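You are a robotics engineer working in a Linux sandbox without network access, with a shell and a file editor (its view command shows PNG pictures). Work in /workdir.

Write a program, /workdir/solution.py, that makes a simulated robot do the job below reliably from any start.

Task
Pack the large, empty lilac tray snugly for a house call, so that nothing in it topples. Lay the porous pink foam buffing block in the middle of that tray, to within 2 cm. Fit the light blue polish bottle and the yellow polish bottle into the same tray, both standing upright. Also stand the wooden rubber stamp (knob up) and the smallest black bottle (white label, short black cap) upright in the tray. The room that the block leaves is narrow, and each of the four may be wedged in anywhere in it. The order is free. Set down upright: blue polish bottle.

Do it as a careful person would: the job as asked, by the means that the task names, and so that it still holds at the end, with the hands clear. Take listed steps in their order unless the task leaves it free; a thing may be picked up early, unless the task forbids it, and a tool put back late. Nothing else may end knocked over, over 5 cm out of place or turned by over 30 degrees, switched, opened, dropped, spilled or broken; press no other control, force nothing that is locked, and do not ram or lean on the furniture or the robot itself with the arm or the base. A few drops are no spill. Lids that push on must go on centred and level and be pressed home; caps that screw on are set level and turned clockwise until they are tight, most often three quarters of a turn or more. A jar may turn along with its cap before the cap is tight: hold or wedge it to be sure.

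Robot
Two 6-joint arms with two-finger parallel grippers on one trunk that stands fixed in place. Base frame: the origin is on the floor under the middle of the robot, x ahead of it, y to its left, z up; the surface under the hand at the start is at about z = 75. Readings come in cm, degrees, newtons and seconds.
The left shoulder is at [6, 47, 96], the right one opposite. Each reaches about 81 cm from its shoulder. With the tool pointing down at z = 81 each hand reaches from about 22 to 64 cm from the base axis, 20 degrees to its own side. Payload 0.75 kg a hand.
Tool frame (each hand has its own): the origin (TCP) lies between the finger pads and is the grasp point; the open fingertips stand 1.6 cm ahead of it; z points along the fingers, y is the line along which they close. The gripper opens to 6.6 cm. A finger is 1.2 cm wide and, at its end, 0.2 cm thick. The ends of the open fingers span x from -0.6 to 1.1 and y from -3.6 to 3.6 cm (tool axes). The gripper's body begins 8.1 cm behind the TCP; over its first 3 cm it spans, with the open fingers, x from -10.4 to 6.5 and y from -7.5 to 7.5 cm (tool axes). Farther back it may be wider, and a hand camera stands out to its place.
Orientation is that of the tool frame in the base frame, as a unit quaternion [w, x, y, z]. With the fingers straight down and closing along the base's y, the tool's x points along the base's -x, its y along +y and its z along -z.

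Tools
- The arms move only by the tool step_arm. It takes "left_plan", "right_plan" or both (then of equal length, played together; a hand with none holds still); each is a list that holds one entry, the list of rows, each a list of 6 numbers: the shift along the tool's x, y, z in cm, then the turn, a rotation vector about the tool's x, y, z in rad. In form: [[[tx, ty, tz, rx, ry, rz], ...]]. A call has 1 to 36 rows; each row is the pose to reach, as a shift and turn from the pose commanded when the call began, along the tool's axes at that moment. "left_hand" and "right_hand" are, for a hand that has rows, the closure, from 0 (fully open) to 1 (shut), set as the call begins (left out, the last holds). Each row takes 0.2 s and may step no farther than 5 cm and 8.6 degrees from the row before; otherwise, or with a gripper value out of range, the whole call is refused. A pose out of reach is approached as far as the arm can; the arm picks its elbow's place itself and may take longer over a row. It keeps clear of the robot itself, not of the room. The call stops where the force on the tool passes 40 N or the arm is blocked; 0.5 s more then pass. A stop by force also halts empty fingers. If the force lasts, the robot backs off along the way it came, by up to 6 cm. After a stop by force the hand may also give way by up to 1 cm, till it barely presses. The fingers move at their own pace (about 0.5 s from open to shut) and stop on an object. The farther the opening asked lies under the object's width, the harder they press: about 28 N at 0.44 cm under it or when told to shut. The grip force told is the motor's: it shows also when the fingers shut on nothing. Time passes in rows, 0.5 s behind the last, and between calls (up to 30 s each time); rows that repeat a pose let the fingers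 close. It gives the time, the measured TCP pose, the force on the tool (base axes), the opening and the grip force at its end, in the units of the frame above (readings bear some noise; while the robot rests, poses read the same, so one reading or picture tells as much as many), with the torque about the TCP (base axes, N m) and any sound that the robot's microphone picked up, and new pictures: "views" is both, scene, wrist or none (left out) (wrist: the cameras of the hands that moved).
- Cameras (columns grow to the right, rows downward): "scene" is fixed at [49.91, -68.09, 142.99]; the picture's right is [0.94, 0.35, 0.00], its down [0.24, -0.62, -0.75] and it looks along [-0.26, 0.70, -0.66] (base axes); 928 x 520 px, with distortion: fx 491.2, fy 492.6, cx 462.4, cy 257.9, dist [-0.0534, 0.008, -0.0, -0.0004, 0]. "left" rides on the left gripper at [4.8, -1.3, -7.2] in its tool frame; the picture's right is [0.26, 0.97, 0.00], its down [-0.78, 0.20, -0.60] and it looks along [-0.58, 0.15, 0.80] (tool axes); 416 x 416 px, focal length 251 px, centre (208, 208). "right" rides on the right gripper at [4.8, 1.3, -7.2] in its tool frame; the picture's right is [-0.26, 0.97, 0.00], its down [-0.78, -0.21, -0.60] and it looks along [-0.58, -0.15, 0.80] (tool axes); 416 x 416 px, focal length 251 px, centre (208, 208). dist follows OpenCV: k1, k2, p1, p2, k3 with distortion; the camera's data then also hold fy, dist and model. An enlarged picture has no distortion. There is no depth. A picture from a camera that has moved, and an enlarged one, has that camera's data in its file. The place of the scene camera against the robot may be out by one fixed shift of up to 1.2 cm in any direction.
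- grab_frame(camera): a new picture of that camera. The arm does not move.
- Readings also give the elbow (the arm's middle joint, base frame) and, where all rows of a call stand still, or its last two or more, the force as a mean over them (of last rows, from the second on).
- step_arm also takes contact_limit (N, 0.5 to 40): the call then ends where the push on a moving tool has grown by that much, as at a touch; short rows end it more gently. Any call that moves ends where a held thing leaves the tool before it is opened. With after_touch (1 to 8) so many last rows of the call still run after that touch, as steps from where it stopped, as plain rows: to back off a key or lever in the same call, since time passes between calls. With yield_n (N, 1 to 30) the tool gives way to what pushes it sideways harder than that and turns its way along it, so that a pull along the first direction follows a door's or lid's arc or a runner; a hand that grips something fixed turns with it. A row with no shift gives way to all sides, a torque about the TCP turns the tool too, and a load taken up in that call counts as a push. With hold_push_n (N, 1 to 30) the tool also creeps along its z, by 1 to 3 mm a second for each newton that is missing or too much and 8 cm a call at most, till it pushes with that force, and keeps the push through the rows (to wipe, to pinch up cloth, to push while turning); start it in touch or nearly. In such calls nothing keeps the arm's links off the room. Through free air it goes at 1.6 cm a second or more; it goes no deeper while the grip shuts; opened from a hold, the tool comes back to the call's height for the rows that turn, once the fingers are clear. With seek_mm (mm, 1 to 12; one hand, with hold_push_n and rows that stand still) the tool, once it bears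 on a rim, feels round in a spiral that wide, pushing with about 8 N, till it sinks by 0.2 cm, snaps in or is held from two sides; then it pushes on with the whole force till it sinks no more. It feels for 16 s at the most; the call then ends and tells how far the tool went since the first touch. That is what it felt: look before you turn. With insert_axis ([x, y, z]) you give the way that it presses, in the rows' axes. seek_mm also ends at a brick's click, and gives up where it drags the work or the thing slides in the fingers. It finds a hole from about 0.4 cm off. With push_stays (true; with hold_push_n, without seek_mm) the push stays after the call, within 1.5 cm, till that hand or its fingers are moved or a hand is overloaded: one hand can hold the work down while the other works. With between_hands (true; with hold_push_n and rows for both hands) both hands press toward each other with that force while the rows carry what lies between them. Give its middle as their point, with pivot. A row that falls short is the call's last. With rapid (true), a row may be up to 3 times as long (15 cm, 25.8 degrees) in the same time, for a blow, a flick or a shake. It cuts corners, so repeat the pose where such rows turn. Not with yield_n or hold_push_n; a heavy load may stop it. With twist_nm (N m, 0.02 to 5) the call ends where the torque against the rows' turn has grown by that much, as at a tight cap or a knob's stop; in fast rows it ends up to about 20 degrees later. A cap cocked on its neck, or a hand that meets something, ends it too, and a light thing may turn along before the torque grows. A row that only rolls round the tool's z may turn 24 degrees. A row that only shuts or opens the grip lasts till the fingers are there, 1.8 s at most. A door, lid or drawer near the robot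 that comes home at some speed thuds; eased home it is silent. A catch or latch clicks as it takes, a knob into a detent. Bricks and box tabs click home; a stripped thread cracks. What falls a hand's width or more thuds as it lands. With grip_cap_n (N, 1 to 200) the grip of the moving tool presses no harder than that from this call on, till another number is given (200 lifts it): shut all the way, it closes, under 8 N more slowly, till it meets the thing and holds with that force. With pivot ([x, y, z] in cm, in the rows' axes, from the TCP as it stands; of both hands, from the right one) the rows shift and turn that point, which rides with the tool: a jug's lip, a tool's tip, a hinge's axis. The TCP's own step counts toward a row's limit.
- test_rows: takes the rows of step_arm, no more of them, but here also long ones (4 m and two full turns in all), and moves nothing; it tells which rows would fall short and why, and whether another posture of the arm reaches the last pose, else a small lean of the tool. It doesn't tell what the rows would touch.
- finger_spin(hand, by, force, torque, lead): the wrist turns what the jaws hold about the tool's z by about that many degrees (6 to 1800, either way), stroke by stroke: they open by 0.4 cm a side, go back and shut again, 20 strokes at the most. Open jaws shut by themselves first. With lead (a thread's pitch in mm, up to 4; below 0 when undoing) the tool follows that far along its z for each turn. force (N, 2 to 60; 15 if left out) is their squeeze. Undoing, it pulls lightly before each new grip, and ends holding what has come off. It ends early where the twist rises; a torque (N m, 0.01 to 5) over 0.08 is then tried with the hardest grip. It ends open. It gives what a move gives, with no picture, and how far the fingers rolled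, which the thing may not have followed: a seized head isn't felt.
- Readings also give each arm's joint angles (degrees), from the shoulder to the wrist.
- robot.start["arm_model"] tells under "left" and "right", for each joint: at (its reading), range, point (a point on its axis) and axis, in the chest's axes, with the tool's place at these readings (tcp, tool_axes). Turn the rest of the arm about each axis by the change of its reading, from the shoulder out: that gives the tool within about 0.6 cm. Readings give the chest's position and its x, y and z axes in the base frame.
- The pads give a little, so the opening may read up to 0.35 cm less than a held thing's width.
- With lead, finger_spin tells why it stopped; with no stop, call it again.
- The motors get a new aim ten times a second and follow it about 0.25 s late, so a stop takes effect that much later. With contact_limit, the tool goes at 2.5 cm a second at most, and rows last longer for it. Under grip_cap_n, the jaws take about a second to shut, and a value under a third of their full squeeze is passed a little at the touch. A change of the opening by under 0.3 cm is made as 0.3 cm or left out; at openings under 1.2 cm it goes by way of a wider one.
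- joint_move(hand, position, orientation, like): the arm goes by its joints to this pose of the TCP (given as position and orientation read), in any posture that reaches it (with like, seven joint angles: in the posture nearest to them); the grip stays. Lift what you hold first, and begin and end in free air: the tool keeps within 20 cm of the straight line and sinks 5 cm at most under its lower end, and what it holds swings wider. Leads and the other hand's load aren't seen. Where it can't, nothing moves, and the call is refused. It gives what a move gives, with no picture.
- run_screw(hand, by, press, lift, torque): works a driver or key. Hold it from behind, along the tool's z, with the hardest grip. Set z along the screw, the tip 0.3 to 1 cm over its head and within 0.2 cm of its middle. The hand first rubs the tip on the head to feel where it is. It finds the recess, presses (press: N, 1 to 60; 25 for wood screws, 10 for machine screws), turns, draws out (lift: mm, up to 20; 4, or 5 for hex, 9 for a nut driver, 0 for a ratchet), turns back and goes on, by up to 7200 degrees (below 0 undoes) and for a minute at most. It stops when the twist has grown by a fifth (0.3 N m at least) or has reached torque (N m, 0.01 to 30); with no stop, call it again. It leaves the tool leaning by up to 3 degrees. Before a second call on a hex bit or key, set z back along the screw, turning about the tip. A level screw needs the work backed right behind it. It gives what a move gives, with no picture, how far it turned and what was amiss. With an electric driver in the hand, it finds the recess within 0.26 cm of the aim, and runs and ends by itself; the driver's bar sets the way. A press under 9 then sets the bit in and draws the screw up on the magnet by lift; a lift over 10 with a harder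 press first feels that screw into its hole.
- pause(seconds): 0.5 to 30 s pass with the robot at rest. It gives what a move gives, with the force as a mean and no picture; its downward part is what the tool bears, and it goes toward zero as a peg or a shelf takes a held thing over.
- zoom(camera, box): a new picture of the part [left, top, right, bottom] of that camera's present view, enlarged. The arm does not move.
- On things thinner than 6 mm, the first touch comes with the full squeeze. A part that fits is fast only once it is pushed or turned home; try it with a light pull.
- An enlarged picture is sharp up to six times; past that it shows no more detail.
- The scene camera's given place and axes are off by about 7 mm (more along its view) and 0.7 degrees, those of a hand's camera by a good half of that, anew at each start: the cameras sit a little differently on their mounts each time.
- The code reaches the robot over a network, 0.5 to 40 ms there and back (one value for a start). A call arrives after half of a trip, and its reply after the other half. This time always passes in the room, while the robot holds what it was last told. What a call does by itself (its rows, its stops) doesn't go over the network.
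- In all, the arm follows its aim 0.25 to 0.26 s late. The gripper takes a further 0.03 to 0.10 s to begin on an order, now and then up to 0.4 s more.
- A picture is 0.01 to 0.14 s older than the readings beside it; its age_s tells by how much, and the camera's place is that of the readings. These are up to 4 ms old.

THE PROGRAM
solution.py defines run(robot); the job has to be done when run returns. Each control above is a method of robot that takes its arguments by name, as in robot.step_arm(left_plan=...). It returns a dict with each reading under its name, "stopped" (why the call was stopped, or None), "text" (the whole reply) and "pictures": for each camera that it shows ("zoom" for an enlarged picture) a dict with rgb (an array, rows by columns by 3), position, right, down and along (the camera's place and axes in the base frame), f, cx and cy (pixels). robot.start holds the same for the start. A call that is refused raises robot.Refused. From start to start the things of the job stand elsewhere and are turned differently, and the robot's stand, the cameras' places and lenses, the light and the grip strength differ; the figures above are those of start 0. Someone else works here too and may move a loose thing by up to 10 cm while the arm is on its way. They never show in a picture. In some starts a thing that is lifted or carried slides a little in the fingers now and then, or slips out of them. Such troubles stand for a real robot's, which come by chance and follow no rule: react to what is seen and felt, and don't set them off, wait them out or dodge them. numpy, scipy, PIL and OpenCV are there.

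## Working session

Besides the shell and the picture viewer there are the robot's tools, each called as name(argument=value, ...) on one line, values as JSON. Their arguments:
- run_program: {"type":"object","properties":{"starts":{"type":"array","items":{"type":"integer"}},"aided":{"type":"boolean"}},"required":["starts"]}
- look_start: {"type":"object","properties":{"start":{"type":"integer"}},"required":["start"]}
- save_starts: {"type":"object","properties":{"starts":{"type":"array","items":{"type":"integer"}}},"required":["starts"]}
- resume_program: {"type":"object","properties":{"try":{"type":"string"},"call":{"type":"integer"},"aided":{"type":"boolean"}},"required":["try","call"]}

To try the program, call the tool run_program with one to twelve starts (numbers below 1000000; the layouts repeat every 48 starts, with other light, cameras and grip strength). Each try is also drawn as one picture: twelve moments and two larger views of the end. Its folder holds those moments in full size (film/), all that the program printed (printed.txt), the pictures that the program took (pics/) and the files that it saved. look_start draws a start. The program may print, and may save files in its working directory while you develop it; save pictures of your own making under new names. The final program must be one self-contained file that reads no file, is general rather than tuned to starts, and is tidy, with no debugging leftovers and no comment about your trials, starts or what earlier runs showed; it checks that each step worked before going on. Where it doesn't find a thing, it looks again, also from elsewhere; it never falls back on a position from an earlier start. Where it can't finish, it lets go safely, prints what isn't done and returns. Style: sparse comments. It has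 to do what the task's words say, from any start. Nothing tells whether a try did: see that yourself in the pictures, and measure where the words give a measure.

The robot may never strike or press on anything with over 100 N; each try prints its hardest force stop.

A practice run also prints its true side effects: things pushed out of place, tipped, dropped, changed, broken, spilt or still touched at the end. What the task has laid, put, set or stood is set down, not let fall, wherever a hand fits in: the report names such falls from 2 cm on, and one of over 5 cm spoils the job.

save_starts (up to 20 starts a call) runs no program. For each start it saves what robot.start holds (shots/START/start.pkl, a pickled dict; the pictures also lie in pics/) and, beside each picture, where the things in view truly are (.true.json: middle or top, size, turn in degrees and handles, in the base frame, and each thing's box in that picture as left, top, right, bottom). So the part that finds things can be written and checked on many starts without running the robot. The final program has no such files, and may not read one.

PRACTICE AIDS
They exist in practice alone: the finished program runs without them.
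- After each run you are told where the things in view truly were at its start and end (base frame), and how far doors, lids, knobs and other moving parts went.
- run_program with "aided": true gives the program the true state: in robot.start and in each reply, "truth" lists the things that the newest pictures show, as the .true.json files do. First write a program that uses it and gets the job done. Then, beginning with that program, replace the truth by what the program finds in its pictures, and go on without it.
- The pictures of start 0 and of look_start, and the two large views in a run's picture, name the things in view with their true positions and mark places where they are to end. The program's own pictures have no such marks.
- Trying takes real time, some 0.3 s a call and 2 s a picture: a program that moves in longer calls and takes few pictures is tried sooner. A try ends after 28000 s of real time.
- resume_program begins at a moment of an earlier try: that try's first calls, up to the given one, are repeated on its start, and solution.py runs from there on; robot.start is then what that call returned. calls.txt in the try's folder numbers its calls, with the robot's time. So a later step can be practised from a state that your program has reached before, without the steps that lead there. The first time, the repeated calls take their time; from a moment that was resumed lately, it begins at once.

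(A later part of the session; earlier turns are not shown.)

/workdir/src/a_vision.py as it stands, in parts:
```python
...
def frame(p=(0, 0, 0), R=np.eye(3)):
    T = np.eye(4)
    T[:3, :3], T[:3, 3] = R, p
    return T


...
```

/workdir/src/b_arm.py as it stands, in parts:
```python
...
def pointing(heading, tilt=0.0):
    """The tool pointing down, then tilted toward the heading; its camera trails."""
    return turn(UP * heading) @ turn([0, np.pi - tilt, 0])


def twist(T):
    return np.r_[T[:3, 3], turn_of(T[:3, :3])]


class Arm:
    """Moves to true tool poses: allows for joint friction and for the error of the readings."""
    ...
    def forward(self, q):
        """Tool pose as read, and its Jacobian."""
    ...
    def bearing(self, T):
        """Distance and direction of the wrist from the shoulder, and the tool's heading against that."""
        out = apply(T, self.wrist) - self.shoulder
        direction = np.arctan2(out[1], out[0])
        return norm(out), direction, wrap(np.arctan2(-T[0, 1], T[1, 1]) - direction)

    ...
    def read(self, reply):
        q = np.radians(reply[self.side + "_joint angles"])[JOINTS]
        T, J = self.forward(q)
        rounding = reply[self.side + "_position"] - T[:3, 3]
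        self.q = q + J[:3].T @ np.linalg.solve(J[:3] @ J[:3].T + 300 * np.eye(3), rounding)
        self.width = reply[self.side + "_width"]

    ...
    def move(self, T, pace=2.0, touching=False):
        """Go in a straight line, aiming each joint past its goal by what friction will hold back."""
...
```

```bash
cd /workdir && sed -n 1,150p runs/009_start0/printed.txt | cut -c1-150; grep -E "packed|DONE|PLAN|room" runs/009_start0/printed.txt | tail -22
```

```text
[  0     0s]    detect tray  0.78 [29.72  8.94 74.94]
[  0     0s]    detect buffing block  0.94 [ 32.53 -11.77  74.96]
[  0     0s]    detect blue bottle  0.91 [40.3  16.34 75.04]
[  0     0s]    detect yellow bottle  0.88 [ 40.34 -18.56  74.97]
[  0     0s]    detect stamp  0.63 [ 31.96 -41.27  74.99]
[  0     0s]    detect black bottle  0.91 [32.47 24.98 75.  ]
[  2     8s]    fit calibrate fingers m=0.97 n=155 d [-0.11  0.08 -0.02] rot [ 0.1 -0.1 -0. ]
[  4    10s]    fit calibrate fingers m=0.96 n=140 d [ 0.02 -0.   -0.05] rot [-0.  -0.1  0. ]
[  7    13s]    fit calibrate fingers m=0.96 n=163 d [-0.11 -0.21 -0.24] rot [ 0.1  0.4 -0.2]
[  9    15s]    fit calibrate fingers m=0.97 n=147 d [-0.01 -0.    0.  ] rot [ 0.  0. -0.]
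[ 11    20s]   move r [ 27.99 -39.94 103.98] miss [-0.22 -0.08  0.19] w 6.6
[ 12    23s]   move l [29.19  9.78 90.  ] miss [-0.02  0.07 -0.19] w 6.56
[ 13    23s]    fit sight tray m=0.99 n=133 d [-0.67  1.11  0.13] rot [-0.8  0.9  1.9]
[ 13    23s]    room 0.34
[ 13    23s] PLAN buffing block right at [ 32.11 -10.45  75.  ] tilt 24 reach/roll [40.76 -1.1 ] spot None there [53.62 -0.28]
[ 14    27s]   move l [ 27.99  39.96 103.98] miss [-0.16  0.04  0.44] w 6.56
[ 16    32s]   move r [ 32.29 -10.44  87.5 ] miss [ 0.13 -0.13 -0.02] w 6.6
[ 17    32s]    fit sight buffing block m=0.97 n=85 d [-0.21 -1.14 -0.49] rot [-2.   1.3 -1.7]
[ 19    36s]   move r [ 32.38 -11.13  80.18] miss [-0.11  0.33  0.11] w 4.73
[ 20    36s]    fit sight buffing block m=0.93 n=168 d [-0.19 -0.24  0.44] rot [ 1.7  0.2 -0.4]
[ 21    37s]   move r [ 32.2  -11.52  80.18] miss [-0.15  0.04 -0.45] w 4.73
[ 22    37s]    fit sight buffing block m=0.87 n=171 d [ 0.01 -0.04  0.04] rot [-0.4 -0.1 -0. ]
[ 23    38s]   move r [ 32.2  -11.53  77.48] miss [0.06 0.12 0.13] w 4.73
[ 24    38s]    fit sight buffing block m=0.90 n=209 d [ 0.13 -0.05 -0.02] rot [ 0.6  0.1 -0.1]
[ 26    42s]    fit sight_load buffing block m=0.87 n=179 d [-0.09 -0.02  0.08] rot [ 0.3 -1.  -0.8]
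[ 27    44s]   move r [ 32.27 -11.6   84.26] miss [-0.05 -0.07 -0.16] w 2.19
[ 28    44s]    fit sight_load buffing block m=0.87 n=180 d [ 0.   -0.02  0.01] rot [0.3 0.3 0.2]
[ 29    48s]   move r [29.87  9.45 84.7 ] miss [-0.05 -0.11 -0.34] w 2.19
[ 30    49s]   move r [29.87  9.45 84.3 ] miss [0.01 0.08 0.1 ] w 2.19
[ 31    49s]    fit sight_load buffing block m=0.85 n=178 d [-0.01  0.01  0.01] rot [ 0.2 -0.2 -0.3]
[ 31    49s]    fit sight tray m=0.99 n=65 d [ 0.05 -0.24  0.22] rot [-0.4  0.1 -0.9]
[ 31    49s]    room 0.34
[ 32    51s]   move r [29.94  9.25 84.3 ] miss [-0.17 -0.27 -0.56] w 2.19
[ 33    52s]   move r [29.94  9.25 84.3 ] miss [0.1  0.1  0.04] w 2.19
[ 34    52s]    fit sight_load buffing block m=0.84 n=178 d [ 0.   -0.   -0.01] rot [ 0.2  0.1 -0. ]
[ 34    52s]    fit sight tray m=0.99 n=65 d [-0.03  0.01  0.01] rot [0.1 0.  0. ]
[ 34    52s]    room 0.34
[ 35    54s]   move r [29.93  9.24 79.8 ] miss [ 0.13 -0.02 -0.15] w 2.19
[ 36    55s]   move r [29.93  9.24 79.8 ] miss [ 0.03 -0.21 -0.34] w 2.19
[ 37    56s]   move r [29.93  9.24 79.8 ] miss [ 0.07  0.03 -0.12] w 2.19
[ 38    56s]    fit sight_load buffing block m=0.83 n=179 d [-0.   -0.   -0.01] rot [ 0.2 -0.1 -0. ]
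[ 38    56s]    fit sight tray m=1.00 n=86 d [ 0.13 -0.03  0.01] rot [ 0.  -0.1 -0.4]
[ 38    56s]    room 0.34
[ 39    58s]   move r [30.04  9.2  78.2 ] miss [ 0.13  0.03 -0.02] w 2.19
[ 40    59s]   move r [30.04  9.2  78.2 ] miss [ 0.06 -0.07 -0.16] w 2.19
[ 41    60s]   move r [30.04  9.2  78.2 ] miss [-0.04 -0.01 -0.1 ] w 2.19
[ 42    60s]    fit sight_load buffing block m=0.81 n=180 d [ 0. -0. -0.] rot [-0.1  0.   0.1]
[ 42    60s]    fit sight tray m=1.00 n=112 d [ 0.07 -0.06  0.01] rot [ 0.  -0.1 -0.1]
[ 43    61s]   move r [30.09  9.14 77.  ] miss [-0.03 -0.05 -0.02] w 2.19
[ 44    61s]    fit sight_load buffing block m=0.83 n=180 d [-0.    0.    0.02] rot [ 0.  -0.2 -0.1]
[ 44    61s]    fit sight tray m=0.99 n=139 d [-0.07 -0.12 -0.03] rot [-0.   0.  -0.1]
[ 45    62s]   move r [30.01  9.02 75.9 ] miss [-0.   -0.    0.08] w 2.19
[ 46    62s]    fit sight_load buffing block m=0.83 n=179 d [-0.  0. -0.] rot [ 0.  -0.  -0.1]
[ 46    62s]    fit sight tray m=0.97 n=143 d [ 0.01  0.   -0.02] rot [ 0.  0. -0.]
[ 47    64s]   move r [30.03  9.02 75.2 ] miss [0.   0.02 0.13] w 2.19
[ 48    64s]    fit sight_load buffing block m=0.82 n=164 d [-0.05  0.01 -0.01] rot [-0.3 -0.9 -0.3]
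[ 48    64s]    fit sight tray m=0.99 n=124 d [0.09 0.05 0.02] rot [ 0.1  0.2 -0.1]
[ 50    67s]   move r [30.18  9.28 80.39] miss [ 0.01 -0.14 -0.55] w 3.38
[ 52    70s]   move r [30.23  9.17 87.5 ] miss [-0.02 -0.16 -0.32] w 6.6
[ 53    70s]    fit sight tray m=0.99 n=120 d [-0.25  0.14  0.06] rot [0.5 0.5 0.4]
[ 53    70s]    fit sight_packed buffing block m=0.93 n=93 d [-0.07 -0.03 -0.  ] rot [-0.   0.  -0.5]
[ 53    70s] DONE buffing block skew [array([ 0.8, -0.9, -0. ]), array([-0.5, -2. ,  0. ])] shift [np.float64(-0.13), np.float64(-0.19)] real 64s
[ 53    70s]    packed buffing block [-0.22 -0.95  0.21] slot [-0.1  -1.02  0.21] true [ 0.15  0.93  0.21  0.   75.4 ]
[ 53    70s]    room 0.32
[ 53    70s] PLAN blue bottle left at [39.87 17.66 75.  ] tilt 0 reach/roll [45.29 -0.06] spot None there [42.06 -0.11]
[ 54    75s]   move r [ 27.99 -39.94 103.98] miss [-0.16  0.14  0.35] w 6.6
[ 56    79s]   move l [40.02 17.52 87.5 ] miss [ 0.14 -0.15 -0.02] w 6.56
[ 57    79s]    fit sight blue bottle m=0.93 n=86 d [0.16 0.29 0.17] rot [-0.3 -0.2  0. ]
[ 59    83s]   move l [40.14 17.88 84.8 ] miss [-0.08 -0.15  0.05] w 4.11
[ 60    83s]    fit sight blue bottle m=0.91 n=99 d [ 0.01 -0.   -0.02] rot [-0.1 -0.1 -0. ]
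[ 61    84s]   move l [40.13 17.89 80.9 ] miss [-0.05 -0.18  0.01] w 4.11
[ 62    86s]   move l [40.13 17.89 80.9 ] miss [-0.2  -0.01 -0.26] w 4.11
[ 63    87s]   move l [40.13 17.89 80.9 ] miss [ 0.02 -0.08  0.1 ] w 4.11
[ 64    87s]    fit sight blue bottle m=0.89 n=133 d [ 0.05 -0.03 -0.13] rot [ 0.  -0.1 -0. ]
[ 66    90s]    fit sight_load blue bottle m=0.84 n=119 d [ 0.02  0.03 -0.03] rot [-0.3  0.1 -0. ]
[ 67    92s]   move l [40.03 18.03 84.33] miss [-0.18  0.19 -0.5 ] w 1.77
[ 68    92s]    fit sight_load blue bottle m=0.86 n=119 d [ 0.02 -0.03  0.01] rot [0.3 0.3 0. ]
[ 69    94s]   move l [28.01 11.81 84.7 ] miss [ 0.16  0.17 -0.18] w 1.77
[ 70    95s]   move l [28.01 11.81 84.3 ] miss [-0.01  0.07 -0.01] w 1.77
[ 71    95s]    fit sight_load blue bottle m=0.80 n=119 d [-0.03  0.01 -0.02] rot [-0.1 -0.5  0. ]
[ 71    95s]    fit sight tray m=0.91 n=128 d [-0.18  0.4   0.01] rot [0.5 0.3 1. ]
[ 71    95s]    fit sight_packed buffing block m=0.96 n=52 d [-0.04 -0.   -0.  ] rot [0.  0.  0.1]
[ 71    95s]    room 0.3
[ 72    97s]   move l [27.84 12.05 84.3 ] miss [ 0.05 -0.01  0.02] w 1.77
[ 73    97s]    fit sight_load blue bottle m=0.79 n=119 d [-0.01 -0.   -0.01] rot [-0.  -0.2  0. ]
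[ 73    97s]    fit sight tray m=0.89 n=118 d [ 0.13 -0.12  0.02] rot [-0.1 -0.2 -0.1]
[ 73    97s]    fit sight_packed buffing block m=0.94 n=48 d [-0.14  0.16 -0.  ] rot [-0.  0. -0.]
[ 73    97s]    room 0.19
[ 74    99s]   move l [27.76 11.94 79.8 ] miss [ 0.07 -0.04  0.03] w 1.77
[ 75    99s]    fit sight_load blue bottle m=0.79 n=119 d [0.04 0.01 0.02] rot [-0.   0.6  0. ]
[ 75    99s]    fit sight tray m=0.98 n=133 d [-0.11  0.14 -0.05] rot [0.1 0.1 0. ]
[ 75    99s]    fit sight_packed buffing block m=0.94 n=50 d [ 0.15 -0.18  0.  ] rot [ 0.  0. -0.]
[ 75    99s]    room 0.31
[ 76   101s]   move l [27.85 12.09 79.8 ] miss [ 0.02 -0.03  0.11] w 1.77
[ 77   101s]    fit sight_load blue bottle m=0.80 n=119 d [-0.    0.01  0.01] rot [-0.1  0.1  0. ]
[ 77   101s]    fit sight tray m=0.97 n=130 d [ 0.02 -0.01  0.01] rot [-0.1  0.   0.1]
[ 77   101s]    fit sight_packed buffing block m=0.95 n=48 d [ 0.   -0.01 -0.  ] rot [ 0.   0.  -0.1]
[ 77   101s]    room 0.31
[ 78   102s]   move l [27.87 12.09 78.2 ] miss [ 0.09 -0.01  0.  ] w 1.77
[ 79   103s]   move l [27.87 12.09 78.2 ] miss [-0.18  0.18 -0.18] w 1.77
[ 80   105s]   move l [27.87 12.09 78.2 ] miss [0.1  0.03 0.05] w 1.77
[ 81   106s]   move l [27.87 12.09 78.2 ] miss [ 0.07 -0.1   0.07] w 1.77
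[ 82   106s]    fit sight_load blue bottle m=0.76 n=120 d [0.   0.02 0.01] rot [-0.1  0.1  0. ]
[ 82   106s]    fit sight tray m=0.92 n=138 d [ 0.02  0.   -0.02] rot [-0.1  0.   0. ]
[ 83   107s]   move l [27.88 12.1  78.2 ] miss [-0.   -0.03  0.06] w 1.77
[ 84   107s]    fit sight_load blue bottle m=0.75 n=120 d [-0.01  0.01 -0.  ] rot [-0.1 -0.1  0. ]
[ 84   107s]    fit sight tray m=0.85 n=135 d [-0.01 -0.02  0.01] rot [-0.  0. -0.]
[ 85   108s]   move l [27.88 12.09 77.  ] miss [ 0.04  0.09 -0.03] w 1.77
[ 86   109s]   move l [27.88 12.09 77.  ] miss [ 0.04  0.02 -0.07] w 1.77
[ 87   109s]    fit sight_load blue bottle m=0.78 n=120 d [-0.    0.01 -0.02] rot [-0.1 -0.2 -0. ]
[ 87   109s]    fit sight tray m=0.97 n=143 d [ 0.02  0.02 -0.01] rot [-0.2 -0.   0. ]
[ 88   110s]   move l [27.89 12.13 75.9 ] miss [-0.07 -0.01  0.06] w 1.77
[ 89   110s]    fit sight_load blue bottle m=0.76 n=119 d [ 0.01 -0.01 -0.02] rot [0.1 0.  0. ]
[ 89   110s]    fit sight tray m=0.98 n=158 d [ 0.01 -0.03 -0.02] rot [0.  0.1 0. ]
[ 90   112s]   move l [27.91 12.1  75.2 ] miss [-0.01 -0.06  0.25] w 1.77
[ 91   112s]    fit sight_load blue bottle m=0.72 n=119 d [ 0.    0.01 -0.01] rot [-0.1 -0.   0. ]
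[ 91   112s]    fit sight tray m=0.97 n=162 d [ 0.02  0.   -0.  ] rot [0.  0.1 0.1]
[ 93   116s]   move l [28.01 11.79 85.3 ] miss [0.14 0.05 0.05] w 2.67
[ 95   118s]   move l [28.17 11.79 88.46] miss [ 0.01 -0.    0.03] w 6.56
[ 96   118s]    fit sight tray m=0.99 n=171 d [-0.03  0.01  0.07] rot [-0.1 -0.1 -0.1]
[ 96   118s]    fit sight_packed buffing block m=0.91 n=91 d [ 0.01 -0.01  0.  ] rot [0.  0.  0.1]
[ 96   118s]    fit sight_packed blue bottle m=0.82 n=82 d [-0.03  0.02  0.  ] rot [ 0. -0.  0.]
[ 96   118s] DONE blue bottle skew [array([ 1.1, -0.9, -0. ]), array([-0.5, -2. ,  0. ])] shift [np.float64(-0.18), np.float64(-0.19)] real 112s
[ 96   118s]    packed buffing block [-0.26 -0.96  0.21] slot [-0.1  -1.02  0.21] true [ 0.22  0.87  0.21  0.   75.4 ]
[ 96   118s]    packed blue bottle [ 0.08  2.34 -1.83] slot [ 0.14  2.33 -0.  ] true [-0.05 -2.34  0.52  0.   75.4 ]
[ 96   118s]    room 0.32
[ 96   118s] PLAN yellow bottle right at [ 39.91 -17.24  75.  ] tilt 24 reach/roll [37.36  0.11] spot None there [51.96  0.02]
[ 97   122s]   move l [ 27.99  39.96 103.98] miss [-0.1   0.07  0.23] w 6.56
[ 99   127s]   move r [ 40.03 -17.11  87.5 ] miss [ 0.37 -0.12  0.21] w 6.6
[100   127s]    fit sight yellow bottle m=0.91 n=106 d [ 0.25 -0.87  0.01] rot [ 0.7 -0.1 -0. ]
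[102   131s]   move r [ 40.26 -18.14  84.88] miss [ 0.1  -0.19  0.12] w 4.0
[103   131s]    fit sight yellow bottle m=0.92 n=140 d [ 0.09 -0.09 -0.01] rot [ 0.  -0.5  0. ]
[104   132s]   move r [ 40.27 -18.24  80.98] miss [ 0.1  -0.04  0.14] w 4.0
[105   132s]    fit sight yellow bottle m=0.88 n=172 d [ 0.08 -0.09  0.01] rot [ 0.1 -0.3 -0. ]
[107   135s]    fit sight_load yellow bottle m=0.86 n=169 d [-0.02 -0.04  0.02] rot [ 0.5 -0.1 -0. ]
[108   138s]   move r [ 40.23 -18.47  84.29] miss [-0.23 -0.11 -0.1 ] w 1.77
[109   138s]    fit sight_load yellow bottle m=0.85 n=169 d [-0.   -0.01  0.  ] rot [ 0.  0. -0.]
[110   142s]   move r [25.73  9.42 84.7 ] miss [ 0.16 -0.43 -0.77] w 1.77
[111   143s]   move r [25.73  9.42 84.3 ] miss [-0.01 -0.17 -0.59] w 1.77
[112   144s]   move r [25.73  9.42 84.3 ] miss [-0.09 -0.16 -0.39] w 1.77
[113   145s]   move r [25.73  9.42 84.3 ] miss [-0.03  0.06 -0.17] w 1.77
[114   145s]    fit sight_load yellow bottle m=0.82 n=169 d [-0.   -0.   -0.01] rot [ 0.1  0.  -0. ]
[114   145s]    fit sight tray m=0.99 n=75 d [-0.14 -0.62  0.04] rot [-0.8  0.3 -0.9]
[114   145s]    fit sight_packed buffing block m=0.67 n=89 d [0.03 0.02 0.  ] rot [ 0.   0.  -0.2]
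[114   145s]    room 0.33
[115   147s]   move r [25.67  9.06 84.3 ] miss [ 0.1  -0.29 -0.74] w 1.77
[116   148s]   move r [25.67  9.06 84.3 ] miss [-0.11 -0.2  -0.51] w 1.77
[117   149s]   move r [25.67  9.06 84.3 ] miss [-0.1  -0.1  -0.33] w 1.77
[118   150s]   move r [25.67  9.06 84.3 ] miss [-0.04 -0.13 -0.31] w 1.77
[119   150s]    fit sight_load yellow bottle m=0.83 n=169 d [ 0.01  0.01 -0.  ] rot [-0.1  0.1  0. ]
[150   180s]    fit sight_packed buffing block m=0.79 n=106 d [-0.01 -0.    0.  ] rot [0.  0.  0.1]
[150   180s]    fit sight_packed blue bottle m=0.84 n=60 d [ 0.04 -0.02  0.  ] rot [-0. -0. -0.]
[150   180s]    fit sight_packed yellow bottle m=0.81 n=114 d [0.07 0.08 0.01] rot [-0.  0. -0.]
[150   180s] DONE yellow bottle skew [array([ 1.1, -0.9, -0. ]), array([-0.6, -2.1,  0. ])] shift [np.float64(-0.18), np.float64(-0.3)] real 181s
[150   180s]    packed buffing block [-0.21 -0.94  0.21] slot [-0.1  -1.02  0.21] true [ 0.22  0.87  0.21  0.   75.4 ]
[150   180s]    packed blue bottle [ 0.1   2.3  -1.83] slot [ 0.14  2.33 -0.  ] true [-0.11 -2.42  0.52  0.   75.4 ]
[150   180s]    packed yellow bottle [-3.09  1.84  0.52] slot [-3.28  1.74 -0.  ] true [ 3.11 -1.91  1.26  0.   75.4 ]
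[150   180s]    room 0.31
[150   180s] PLAN stamp right at [ 31.54 -39.95  75.  ] tilt 34 reach/roll [19.98  1.14] spot None there [55.11 -0.27]
[171   212s]    room 0.31
[176   218s]    fit sight_packed buffing block m=0.91 n=55 d [ 0.09 -0.03  0.  ] rot [0.  0.  0.6]
[176   218s]    fit sight_packed blue bottle m=0.59 n=111 d [0.12 0.06 0.01] rot [ 0.  0. -0.]
[176   218s]    room 0.33
[181   223s]    fit sight_packed buffing block m=0.93 n=57 d [-0.01  0.01 -0.  ] rot [ 0.   0.  -0.1]
[181   223s]    fit sight_packed blue bottle m=0.60 n=113 d [-0.02 -0.    0.01] rot [ 0.  0. -0.]
[181   223s]    room 0.33
[186   228s]    fit sight_packed buffing block m=0.93 n=54 d [-0.02  0.01 -0.  ] rot [-0.   0.  -0.2]
[186   228s]    fit sight_packed blue bottle m=0.64 n=95 d [-0.02  0.    0.01] rot [ 0.  0. -0.]
[186   228s]    room 0.33
[188   229s]    fit sight_packed buffing block m=0.94 n=51 d [-0.01  0.   -0.  ] rot [ 0.   0.  -0.1]
[188   229s]    fit sight_packed blue bottle m=0.61 n=82 d [-0.01 -0.01  0.  ] rot [-0. -0.  0.]
[188   229s]    room 0.33
```

View /workdir/runs/009_start0/film.png

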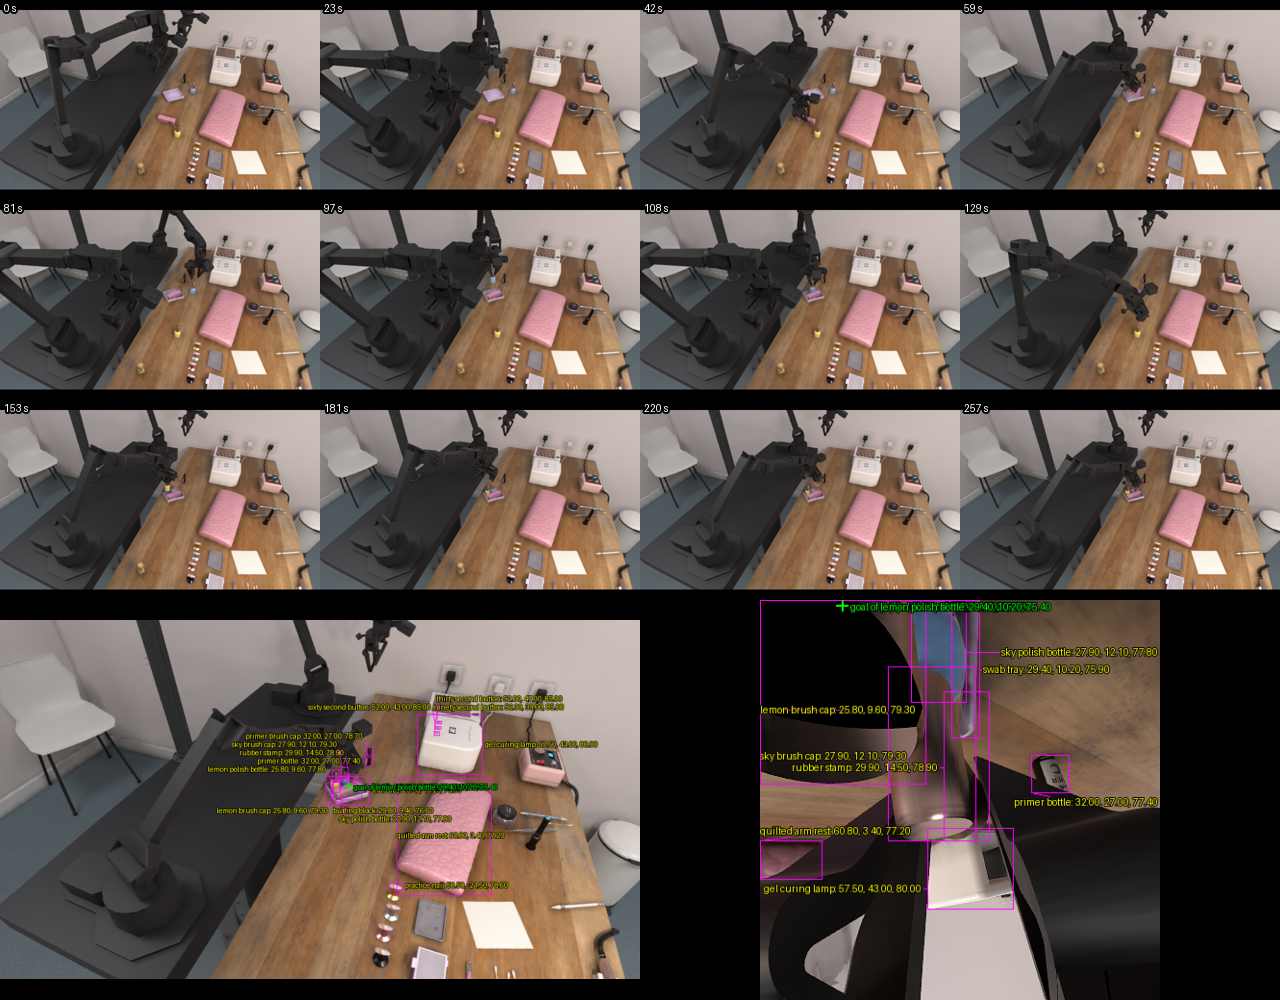

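```bash
cd /workdir && cat > dev/mv.py <<'E'
import pickle,sys,numpy as np
np.set_printoptions(precision=2,suppress=True,linewidth=220,sign=' ',floatmode='fixed')
L=pickle.load(open(sys.argv[1]+'/log.pkl','rb'));a,b=int(sys.argv[2]),int(sys.argv[3]);D=np.degrees;J=[0,1,2,4]
for l in L:
    if l['kind']=='move' and a<=l['call']<=b:
        print(l['call'],l['side'][0],'want',D(l['goal']-l['q0'])[J],'daim',D(l['aim']-l['aim0'])[J],'got',D(l['q']-l['q0'])[J],'lag',D(l['aim']-l['q'])[J],'e',l['e'])
E
python dev/mv.py runs/009_start0 76 92; python dev/mv.py runs/009_start0 188 218
```

```text
76 l want [-0.28 -0.18  0.42 -0.28] daim [-0.49 -2.24  0.57 -0.53] got [-0.18 -0.38  0.48 -0.32] lag [-0.28 -1.23  0.27 -0.10] e [ 0.02 -0.03  0.11]
78 l want [-0.18  1.79  0.94 -2.64] daim [-0.12  3.53  0.97 -2.66] got [-0.14  1.75  1.00 -2.82] lag [-0.26  0.55  0.25  0.05] e [ 0.09 -0.01  0.00]
79 l want [-0.04  0.04 -0.05  0.19] daim [-0.04  0.04 -0.05  0.23] got [-0.04  0.24  0.04  0.45] lag [-0.26  0.34  0.16 -0.16] e [-0.18  0.18 -0.18]
80 l want [-0.00 -0.20 -0.10 -0.26] daim [-0.00 -1.90 -0.64 -0.16] got [-0.07 -0.11 -0.37  0.06] lag [-0.19 -1.45 -0.12 -0.38] e [ 0.10  0.03  0.05]
81 l want [ 0.06 -0.10  0.27 -0.32] daim [ 0.30 -0.04  0.67 -0.13] got [ 0.15 -0.08  0.06 -0.27] lag [-0.04 -1.41  0.49 -0.24] e [ 0.07 -0.10  0.07]
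83 l want [-0.21 -0.08  0.35 -0.25] daim [-0.40 -0.07  0.23 -0.22] got [-0.28 -0.11  0.26 -0.13] lag [-0.16 -1.37  0.47 -0.33] e [-0.00 -0.03  0.06]
85 l want [ 0.04  1.42  0.53 -1.81] daim [ 0.21  3.32  0.47 -1.74] got [-0.09  1.53  0.42 -1.60] lag [ 0.14  0.41  0.52 -0.47] e [ 0.04  0.09 -0.03]
86 l want [ 0.13 -0.11  0.11 -0.21] daim [ 0.00 -1.91  0.04 -0.09] got [ 0.07 -0.05  0.18 -0.39] lag [ 0.07 -1.45  0.38 -0.17] e [ 0.04  0.02 -0.07]
88 l want [-0.05  1.23  0.42 -1.57] daim [-0.05  3.15  0.46 -1.67] got [ 0.09  0.99  0.69 -1.80] lag [-0.08  0.71  0.15 -0.04] e [-0.07 -0.01  0.06]
90 l want [-0.11  1.16 -0.12 -0.85] daim [-0.24  1.02 -0.55 -0.99] got [-0.13  0.76 -0.01 -0.82] lag [-0.18  0.98 -0.39 -0.20] e [-0.01 -0.06  0.25]
189 r want [-0.04  1.54  0.09 -1.23] daim [-0.10  3.75  1.28 -1.38] got [-0.17  1.59  0.56 -1.53] lag [ 0.01  0.13 -0.93  0.57] e [-0.02 -0.18 -0.33]
190 r want [ 0.13 -0.05 -0.47  0.30] daim [ 0.46 -0.05 -0.95  0.24] got [ 0.29  0.12 -0.55  0.63] lag [ 0.19 -0.03 -1.33  0.17] e [-0.14 -0.08 -0.18]
191 r want [-0.16 -0.17  0.08 -0.33] daim [-0.46 -2.23  0.95 -0.12] got [-0.11  0.01  0.60 -0.11] lag [-0.16 -2.28 -0.97  0.16] e [-0.12 -0.41 -0.58]
192 r want [-0.05 -0.18 -0.51 -0.22] daim [-0.05 -0.07 -0.92 -0.09] got [-0.03 -0.04 -0.58  0.13] lag [-0.18 -2.31 -1.31 -0.06] e [-0.02 -0.15 -0.18]
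194 r want [-0.11  0.44 -1.32  1.23] daim [-0.07  2.91 -1.30  1.66] got [-0.02  0.37 -0.86  0.96] lag [-0.23  0.23 -1.75  0.64] e [-0.09 -0.10 -0.18]
195 r want [-0.09  0.06 -0.46  0.27] daim [-0.04  0.03 -0.06  0.11] got [-0.05  0.03 -0.06  0.03] lag [-0.22  0.22 -1.75  0.72] e [-0.03 -0.11 -0.18]
196 r want [-0.04  0.04 -0.40  0.24] daim [-0.04  0.04 -0.02  0.10] got [-0.06 -0.00 -0.02 -0.02] lag [-0.20  0.26 -1.75  0.83] e [ 0.00 -0.11 -0.17]
197 r want [ 0.01  0.04 -0.39  0.26] daim [ 0.01  0.04 -0.01  0.10] got [-0.03  0.01 -0.01 -0.01] lag [-0.16  0.29 -1.75  0.94] e [ 0.04 -0.12 -0.18]
199 r want [ 0.03  0.08 -0.60  0.58] daim [ 0.03  0.00 -0.26  0.43] got [-0.02  0.20 -0.68  0.82] lag [-0.11  0.09 -1.33  0.55] e [-0.02 -0.08 -0.12]
200 r want [ 0.05 -0.11  0.08 -0.23] daim [ 0.05 -2.43  0.95 -0.63] got [ 0.01 -0.04  0.08 -0.21] lag [-0.07 -2.30 -0.45  0.13] e [ 0.08 -0.07 -0.09]
201 r want [ 0.04 -0.08  0.00 -0.02] daim [ 0.04 -0.03  0.00 -0.02] got [-0.01 -0.02  0.10  0.17] lag [-0.01 -2.31 -0.55 -0.07] e [-0.02 -0.15 -0.16]
202 r want [ 0.05 -0.06 -0.09 -0.20] daim [ 0.05 -0.06 -0.92  0.01] got [-0.01 -0.04 -0.12 -0.30] lag [ 0.05 -2.33 -1.36  0.25] e [ 0.07  0.02  0.01]
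204 r want [ 0.09  1.12  0.22 -1.15] daim [ 0.32  3.61  1.12 -1.21] got [ 0.24  1.31  0.17 -1.15] lag [ 0.12 -0.03 -0.41  0.18] e [-0.11  0.01 -0.17]
205 r want [-0.16 -0.18  0.05 -0.00] daim [-0.47 -2.44  0.05 -0.00] got [-0.20 -0.04  0.17  0.19] lag [-0.14 -2.42 -0.53 -0.01] e [-0.08 -0.18 -0.29]
206 r want [ 0.05 -0.15 -0.12 -0.19] daim [ 0.05 -0.06 -0.96  0.00] got [ 0.03 -0.04 -0.32 -0.23] lag [-0.13 -2.44 -1.17  0.22] e [ 0.05  0.08  0.02]
207 r want [ 0.01 -0.10  0.20  0.04] daim [ 0.01 -0.04  0.93  0.04] got [-0.03 -0.02  0.67 -0.01] lag [-0.09 -2.46 -0.92  0.27] e [-0.01 -0.29 -0.39]
209 r want [ 0.06 -0.05 -0.45 -0.14] daim [ 0.06 -0.05 -0.82 -0.21] got [-0.02 -0.05 -0.06 -0.28] lag [-0.01 -2.45 -1.68  0.34] e [-0.03 -0.18 -0.24]
210 r want [ 0.08  0.00 -0.39  0.14] daim [ 0.30  0.00 -0.12  0.49] got [ 0.12 -0.08 -0.08  0.13] lag [ 0.18 -2.37 -1.72  0.70] e [-0.15 -0.11 -0.12]
211 r want [-0.04  0.08 -0.31  0.00] daim [-0.04  2.54  0.00  0.00] got [ 0.05 -0.00 -0.00  0.10] lag [ 0.09  0.17 -1.71  0.60] e [-0.14 -0.14 -0.12]
212 r want [-0.09  0.08 -0.30 -0.09] daim [-0.35  0.03  0.00 -0.44] got [-0.09  0.03 -0.03 -0.33] lag [-0.17  0.17 -1.68  0.50] e [-0.03 -0.03 -0.08]
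214 r want [-0.04  0.91  0.26 -1.23] daim [-0.04  0.87  1.48 -1.37] got [-0.10  1.07  0.30 -0.69] lag [-0.12 -0.03 -0.51 -0.19] e [ 0.08 -0.34 -0.30]
215 r want [ 0.06 -0.17 -0.05 -0.54] daim [ 0.06 -2.55 -0.05 -0.22] got [-0.03 -0.02  0.02 -0.51] lag [-0.03 -2.56 -0.57  0.10] e [ 0.06 -0.14 -0.22]
216 r want [ 0.08 -0.15 -0.07 -0.03] daim [ 0.32 -0.00 -0.90  0.06] got [ 0.05 -0.06 -0.94  0.39] lag [ 0.24 -2.50 -0.54 -0.22] e [ 0.08  0.28  0.39]
217 r want [ 0.03 -0.09  0.87 -0.42] daim [ 0.03  0.00  0.95 -0.08] got [ 0.06 -0.04  1.45 -1.05] lag [ 0.20 -2.46 -1.03  0.75] e [-0.15 -0.06 -0.33]
```

```bash
cd /workdir && cat > dev/tau.py <<'E'
import pickle,sys
exec(''.join(open(f'src/{n}.py').read() for n in('a_vision','b_arm')))
np.set_printoptions(precision=2,suppress=True,linewidth=220,sign=' ',floatmode='fixed')
L=pickle.load(open(sys.argv[1]+'/log.pkl','rb'));a,b=int(sys.argv[2]),int(sys.argv[3]);D=np.degrees;Jn=[0,1,2,4]
class R:pass
r=R();r.start=pickle.load(open(f"shots/{sys.argv[1].split('start')[1]}/start.pkl",'rb'));A={s:Arm(r,s) for s in('left','right')}
S={l['call']:l['r'] for l in L if l['kind']=='step'}
print(S[a].keys())
for l in L:
    if l['kind']=='move' and a<=l['call']<=b:
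        s=l['side'];o=S[l['call']];T,J=A[s].forward(l['q']);tau=J.T@np.r_[np.array(o[s+'_contact_force'])/100,o[s+'_torque']]
        print(l['call'],s[0],'daim',D(l['aim']-l['aim0'])[Jn],'got',D(l['q']-l['q0'])[Jn],'lag',D(l['aim']-l['q'])[Jn],'tau',tau[Jn],o[s+'_contact_force'])
E
python dev/tau.py runs/009_start0 189 218;python dev/tau.py runs/009_start0 76 90
```

```text
dict_keys(['stopped', 'time', 'left_position', 'left_orientation', 'left_contact_force', 'left_torque', 'left_width', 'left_finger_force', 'left_joint angles', 'left_elbow', 'right_position', 'right_orientation', 'right_contact_force', 'right_torque', 'right_width', 'right_finger_force', 'right_joint angles', 'right_elbow', "right joints allow a turn about the tool's z of", 'chest position', 'chest axes'])
189 r daim [-0.10  3.75  1.28 -1.38] got [-0.17  1.59  0.56 -1.53] lag [ 0.01  0.13 -0.93  0.57] tau [ 0.55 -4.63 -3.69 -1.23] [1.3, 5.8, 6.6]
190 r daim [ 0.46 -0.05 -0.95  0.24] got [ 0.29  0.12 -0.55  0.63] lag [ 0.19 -0.03 -1.33  0.17] tau [-1.03  2.15  6.58  4.21] [-8.9, -26.8, 1.5]
191 r daim [-0.46 -2.23  0.95 -0.12] got [-0.11  0.01  0.60 -0.11] lag [-0.16 -2.28 -0.97  0.16] tau [ 0.84 -0.39 -5.82 -4.08] [9.7, 27.9, -4.5]
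192 r daim [-0.05 -0.07 -0.92 -0.09] got [-0.03 -0.04 -0.58  0.13] lag [-0.18 -2.31 -1.31 -0.06] tau [-0.31  4.10  3.11  1.26] [-0.8, -3.2, -5.4]
194 r daim [-0.07  2.91 -1.30  1.66] got [-0.02  0.37 -0.86  0.96] lag [-0.23  0.23 -1.75  0.64] tau [-0.48  2.34  6.89  4.46] [-10.1, -27.6, 1.5]
195 r daim [-0.04  0.03 -0.06  0.11] got [-0.05  0.03 -0.06  0.03] lag [-0.22  0.22 -1.75  0.72] tau [-0.08 -0.23  2.53  2.04] [-5.0, -12.9, 3.0]
196 r daim [-0.04  0.04 -0.02  0.10] got [-0.06 -0.00 -0.02 -0.02] lag [-0.20  0.26 -1.75  0.83] tau [-0.05 -0.11  2.61  2.06] [-5.1, -12.9, 2.8]
197 r daim [ 0.01  0.04 -0.01  0.10] got [-0.03  0.01 -0.01 -0.01] lag [-0.16  0.29 -1.75  0.94] tau [ 0.35 -0.09  2.56  2.04] [-5.5, -12.3, 2.8]
199 r daim [ 0.03  0.00 -0.26  0.43] got [-0.02  0.20 -0.68  0.82] lag [-0.11  0.09 -1.33  0.55] tau [-0.09  2.39  6.71  4.33] [-10.4, -26.6, 1.2]
200 r daim [ 0.05 -2.43  0.95 -0.63] got [ 0.01 -0.04  0.08 -0.21] lag [-0.07 -2.30 -0.45  0.13] tau [ 0.76 -1.24 -5.99 -4.10] [9.4, 26.9, -2.8]
201 r daim [ 0.04 -0.03  0.00 -0.02] got [-0.01 -0.02  0.10  0.17] lag [-0.01 -2.31 -0.55 -0.07] tau [ 0.14  1.35 -2.39 -2.24] [6.1, 15.7, -5.1]
202 r daim [ 0.05 -0.06 -0.92  0.01] got [-0.01 -0.04 -0.12 -0.30] lag [ 0.05 -2.33 -1.36  0.25] tau [-0.20  4.58  2.98  1.06] [-0.2, -1.0, -6.4]
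204 r daim [ 0.32  3.61  1.12 -1.21] got [ 0.24  1.31  0.17 -1.15] lag [ 0.12 -0.03 -0.41  0.18] tau [ 0.09 -2.99 -1.35  0.01] [-0.7, -1.2, 5.3]
205 r daim [-0.47 -2.44  0.05 -0.00] got [-0.20 -0.04  0.17  0.19] lag [-0.14 -2.42 -0.53 -0.01] tau [ 1.01  4.10  0.92 -0.79] [1.2, 6.7, -8.3]
206 r daim [ 0.05 -0.06 -0.96  0.00] got [ 0.03 -0.04 -0.32 -0.23] lag [-0.13 -2.44 -1.17  0.22] tau [-0.04  5.35  4.23  1.53] [-2.3, -6.0, -7.2]
207 r daim [ 0.01 -0.04  0.93  0.04] got [-0.03 -0.02  0.67 -0.01] lag [-0.09 -2.46 -0.92  0.27] tau [ 1.10  0.03 -5.83 -4.30] [10.0, 29.7, -6.0]
209 r daim [ 0.06 -0.05 -0.82 -0.21] got [-0.02 -0.05 -0.06 -0.28] lag [-0.01 -2.45 -1.68  0.34] tau [ 0.16  4.66  2.20  0.57] [1.1, 3.6, -7.1]
210 r daim [ 0.30  0.00 -0.12  0.49] got [ 0.12 -0.08 -0.08  0.13] lag [ 0.18 -2.37 -1.72  0.70] tau [-1.06  5.44  3.24  0.71] [1.2, -1.7, -8.6]
211 r daim [-0.04  2.54  0.00  0.00] got [ 0.05 -0.00 -0.00  0.10] lag [ 0.09  0.17 -1.71  0.60] tau [-0.48  0.39  2.85  2.28] [-4.2, -12.2, 2.6]
212 r daim [-0.35  0.03  0.00 -0.44] got [-0.09  0.03 -0.03 -0.33] lag [-0.17  0.17 -1.68  0.50] tau [-0.53  0.08  3.04  2.53] [-4.8, -14.0, 3.5]
214 r daim [-0.04  0.87  1.48 -1.37] got [-0.10  1.07  0.30 -0.69] lag [-0.12 -0.03 -0.51 -0.19] tau [-0.45 -2.21 -0.72  0.36] [-0.2, -1.9, 4.5]
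215 r daim [ 0.06 -2.55 -0.05 -0.22] got [-0.03 -0.02  0.02 -0.51] lag [-0.03 -2.56 -0.57  0.10] tau [ 0.10  0.48 -4.04 -2.95] [8.5, 21.9, -5.3]
216 r daim [ 0.32 -0.00 -0.90  0.06] got [ 0.05 -0.06 -0.94  0.39] lag [ 0.24 -2.50 -0.54 -0.22] tau [-0.26  5.44  4.60  1.74] [-2.7, -8.0, -7.0]
217 r daim [ 0.03  0.00  0.95 -0.08] got [ 0.06 -0.04  1.45 -1.05] lag [ 0.20 -2.46 -1.03  0.75] tau [ 0.29  0.20 -5.91 -4.25] [11.4, 30.1, -6.9]
dict_keys(['stopped', 'time', 'left_position', 'left_orientation', 'left_contact_force', 'left_torque', 'left_width', 'left_finger_force', 'left_joint angles', 'left_elbow', 'right_position', 'right_orientation', 'right_contact_force', 'right_torque', 'right_width', 'right_finger_force', 'right_joint angles', 'right_elbow', "left joints allow a turn about the tool's z of", 'chest position', 'chest axes'])
76 l daim [-0.49 -2.24  0.57 -0.53] got [-0.18 -0.38  0.48 -0.32] lag [-0.28 -1.23  0.27 -0.10] tau [-0.07 -0.19 -4.92 -2.95] [8.9, -13.9, -2.6]
78 l daim [-0.12  3.53  0.97 -2.66] got [-0.14  1.75  1.00 -2.82] lag [-0.26  0.55  0.25  0.05] tau [ 0.32 -1.76 -1.51 -0.07] [0.6, -1.9, 4.5]
79 l daim [-0.04  0.04 -0.05  0.23] got [-0.04  0.24  0.04  0.45] lag [-0.26  0.34  0.16 -0.16] tau [ 0.15  0.60  3.14  1.57] [-5.3, 8.1, 0.4]
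80 l daim [-0.00 -1.90 -0.64 -0.16] got [-0.07 -0.11 -0.37  0.06] lag [-0.19 -1.45 -0.12 -0.38] tau [ 0.02  3.51  1.84  0.09] [0.6, -1.2, -8.0]
81 l daim [ 0.30 -0.04  0.67 -0.13] got [ 0.15 -0.08  0.06 -0.27] lag [-0.04 -1.41  0.49 -0.24] tau [-0.29  0.53 -4.19 -2.81] [8.7, -12.5, -4.9]
83 l daim [-0.40 -0.07  0.23 -0.22] got [-0.28 -0.11  0.26 -0.13] lag [-0.16 -1.37  0.47 -0.33] tau [ 0.36  0.65 -4.32 -2.83] [7.9, -14.0, -5.1]
85 l daim [ 0.21  3.32  0.47 -1.74] got [-0.09  1.53  0.42 -1.60] lag [ 0.14  0.41  0.52 -0.47] tau [-0.21 -1.80 -1.09  0.22] [0.8, -0.2, 5.0]
86 l daim [ 0.00 -1.91  0.04 -0.09] got [ 0.07 -0.05  0.18 -0.39] lag [ 0.07 -1.45  0.38 -0.17] tau [-0.74  0.31 -4.21 -2.67] [9.4, -11.5, -4.6]
88 l daim [-0.05  3.15  0.46 -1.67] got [ 0.09  0.99  0.69 -1.80] lag [-0.08  0.71  0.15 -0.04] tau [-0.35 -2.08 -2.16 -0.41] [2.9, -2.4, 4.6]
90 l daim [-0.24  1.02 -0.55 -0.99] got [-0.13  0.76 -0.01 -0.82] lag [-0.18  0.98 -0.39 -0.20] tau [ 0.37 -0.99  2.70  2.42] [-5.9, 8.0, 6.9]
```

```bash
cd /workdir && cat src/a_vision.py src/b_arm.py > solution.py && cat >> solution.py <<'E'

import pickle
def run(robot):
    L=[];A=Arm(robot,'right');B=Arm(robot,'left');B.move(B.rest,3)
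    def raw(aim,tag,hold=1,n=1):
        back=inv(A.forward(A.aim)[0]);rows=[twist(back@A.forward(A.aim+(aim-A.aim)*(i+1)/n)[0]) for i in range(n)]
        r=robot.step_arm(right_plan=[np.array(rows+rows[-1:]*hold).tolist()]);A.read(r);A.aim=aim
        L.append(dict(tag=tag,aim=aim,q=A.q,F=r['right_contact_force'],t=r['time'],ang=r['right_joint angles']))
    A.learn=lambda w:None
    A.move(frame([32,8,92],pointing(1.1,.3)))
    print(A.bearing(A.pose))
    E=np.radians([0,0,.1,0,-.1,0]);S=np.radians([0,.1,0,0,-.1,0])
    for i in range(35):raw(A.aim+E,'e+')
    for i in range(35):raw(A.aim-E,'e-')
    for i in range(45):raw(A.aim+S,'s+')
    for i in range(6):raw(A.aim,'hold',5)
    for i in range(6):
        raw(A.aim+E*12,'E+');raw(A.aim,'hold')
        raw(A.aim-E*12,'E-');raw(A.aim,'hold')
    for i in range(4):
        raw(A.aim+E*12,'E+slow',1,6);raw(A.aim-E*12,'E-slow',1,6)
    pickle.dump(L,open('log.pkl','wb'))
E
```

```text
(no output)
```

run_program(starts=[0], aided=true)

```text
start 0: the program ran to its end; ended at 159 s after 155 calls; force stops 0; side effects: none; picture: runs/010_start0/film.png
truly, at the start (base frame, cm): buffing block middle [32.1, -11.0, 76.2], turned 0.0 degrees; swab tray top [29.3, 10.2, 75.4], turned -139.0 degrees; primer bottle middle [32.0, 27.0, 77.4], turned -90.0 degrees; rubber stamp middle [31.4, -41.0, 78.3], turned 47.0 degrees; sky polish bottle middle [40.0, 18.0, 77.4], turned -90.0 degrees; lemon polish bottle middle [40.0, -18.0, 77.4], turned -90.0 degrees; sky brush cap middle [40.0, 18.0, 78.9], turned -90.0 degrees; primer brush cap middle [32.0, 27.0, 78.7], turned -90.0 degrees; lemon brush cap middle [40.0, -18.0, 78.9], turned -90.0 degrees; swab tray middle [29.3, 10.2, 75.9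], turned -139.0 degrees; practice nail middle [50.5, -21.5, 78.6], turned 0.0 degrees; ninety second button middle [52.0, 39.0, 85.0], slid to -0.0 (shut 0.0, open 0.2); gold nail stand middle [50.5, -21.5, 76.8], turned 0.0 degrees; practice nail middle [51.1, -26.7, 78.6], turned 0.0 degrees; sixty second button middle [52.0, 43.0, 85.0], slid to -0.0 (shut 0.0, open 0.2); practice nail middle [50.5, -31.9, 78.6], turned 0.0 degrees
truly, at the end (base frame, cm): buffing block middle [32.1, -11.0, 76.2], turned 0.0 degrees; swab tray top [29.3, 10.2, 75.4], turned -139.0 degrees; primer bottle middle [32.0, 27.0, 77.4], turned -90.0 degrees; rubber stamp middle [31.4, -41.0, 78.3], turned 47.0 degrees; sky polish bottle middle [40.0, 18.0, 77.4], turned -90.0 degrees; lemon polish bottle middle [40.0, -18.0, 77.4], turned -90.0 degrees; swab tray middle [29.3, 10.2, 75.9], turned -139.0 degrees; sky brush cap middle [40.0, 18.0, 78.9], turned -90.0 degrees; primer brush cap middle [32.0, 27.0, 78.7], turned -90.0 degrees; lemon brush cap middle [40.0, -18.0, 78.9], turned -90.0 degrees; quilted arm rest middle [60.8, 3.4, 77.2]; ninety second button middle [52.0, 39.0, 85.0], slid to -0.0 (shut 0.0, open 0.2); sixty second button middle [52.0, 43.0, 85.0], slid to -0.0 (shut 0.0, open 0.2); thirty second button middle [52.0, 47.0, 85.0], slid to -0.0 (shut 0.0, open 0.2); practice nail middle [50.5, -21.5, 78.6], turned 0.0 degrees; gold nail stand middle [50.5, -21.5, 76.8], turned 0.0 degrees
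truly, parts that move: ninety second button slides from 0 (shut) to 2 (open) mm: -0 at the start, -0 to -0 on the way, -0 at the end; sixty second button slides from 0 (shut) to 2 (open) mm: -0 at the start, -0 to -0 on the way, -0 at the end; thirty second button slides from 0 (shut) to 2 (open) mm: -0 at the start, -0 to -0 on the way, -0 at the end
(np.float64(57.12181233481955), np.float64(1.1308521390356494), np.float64(-0.03147002671525678))
```

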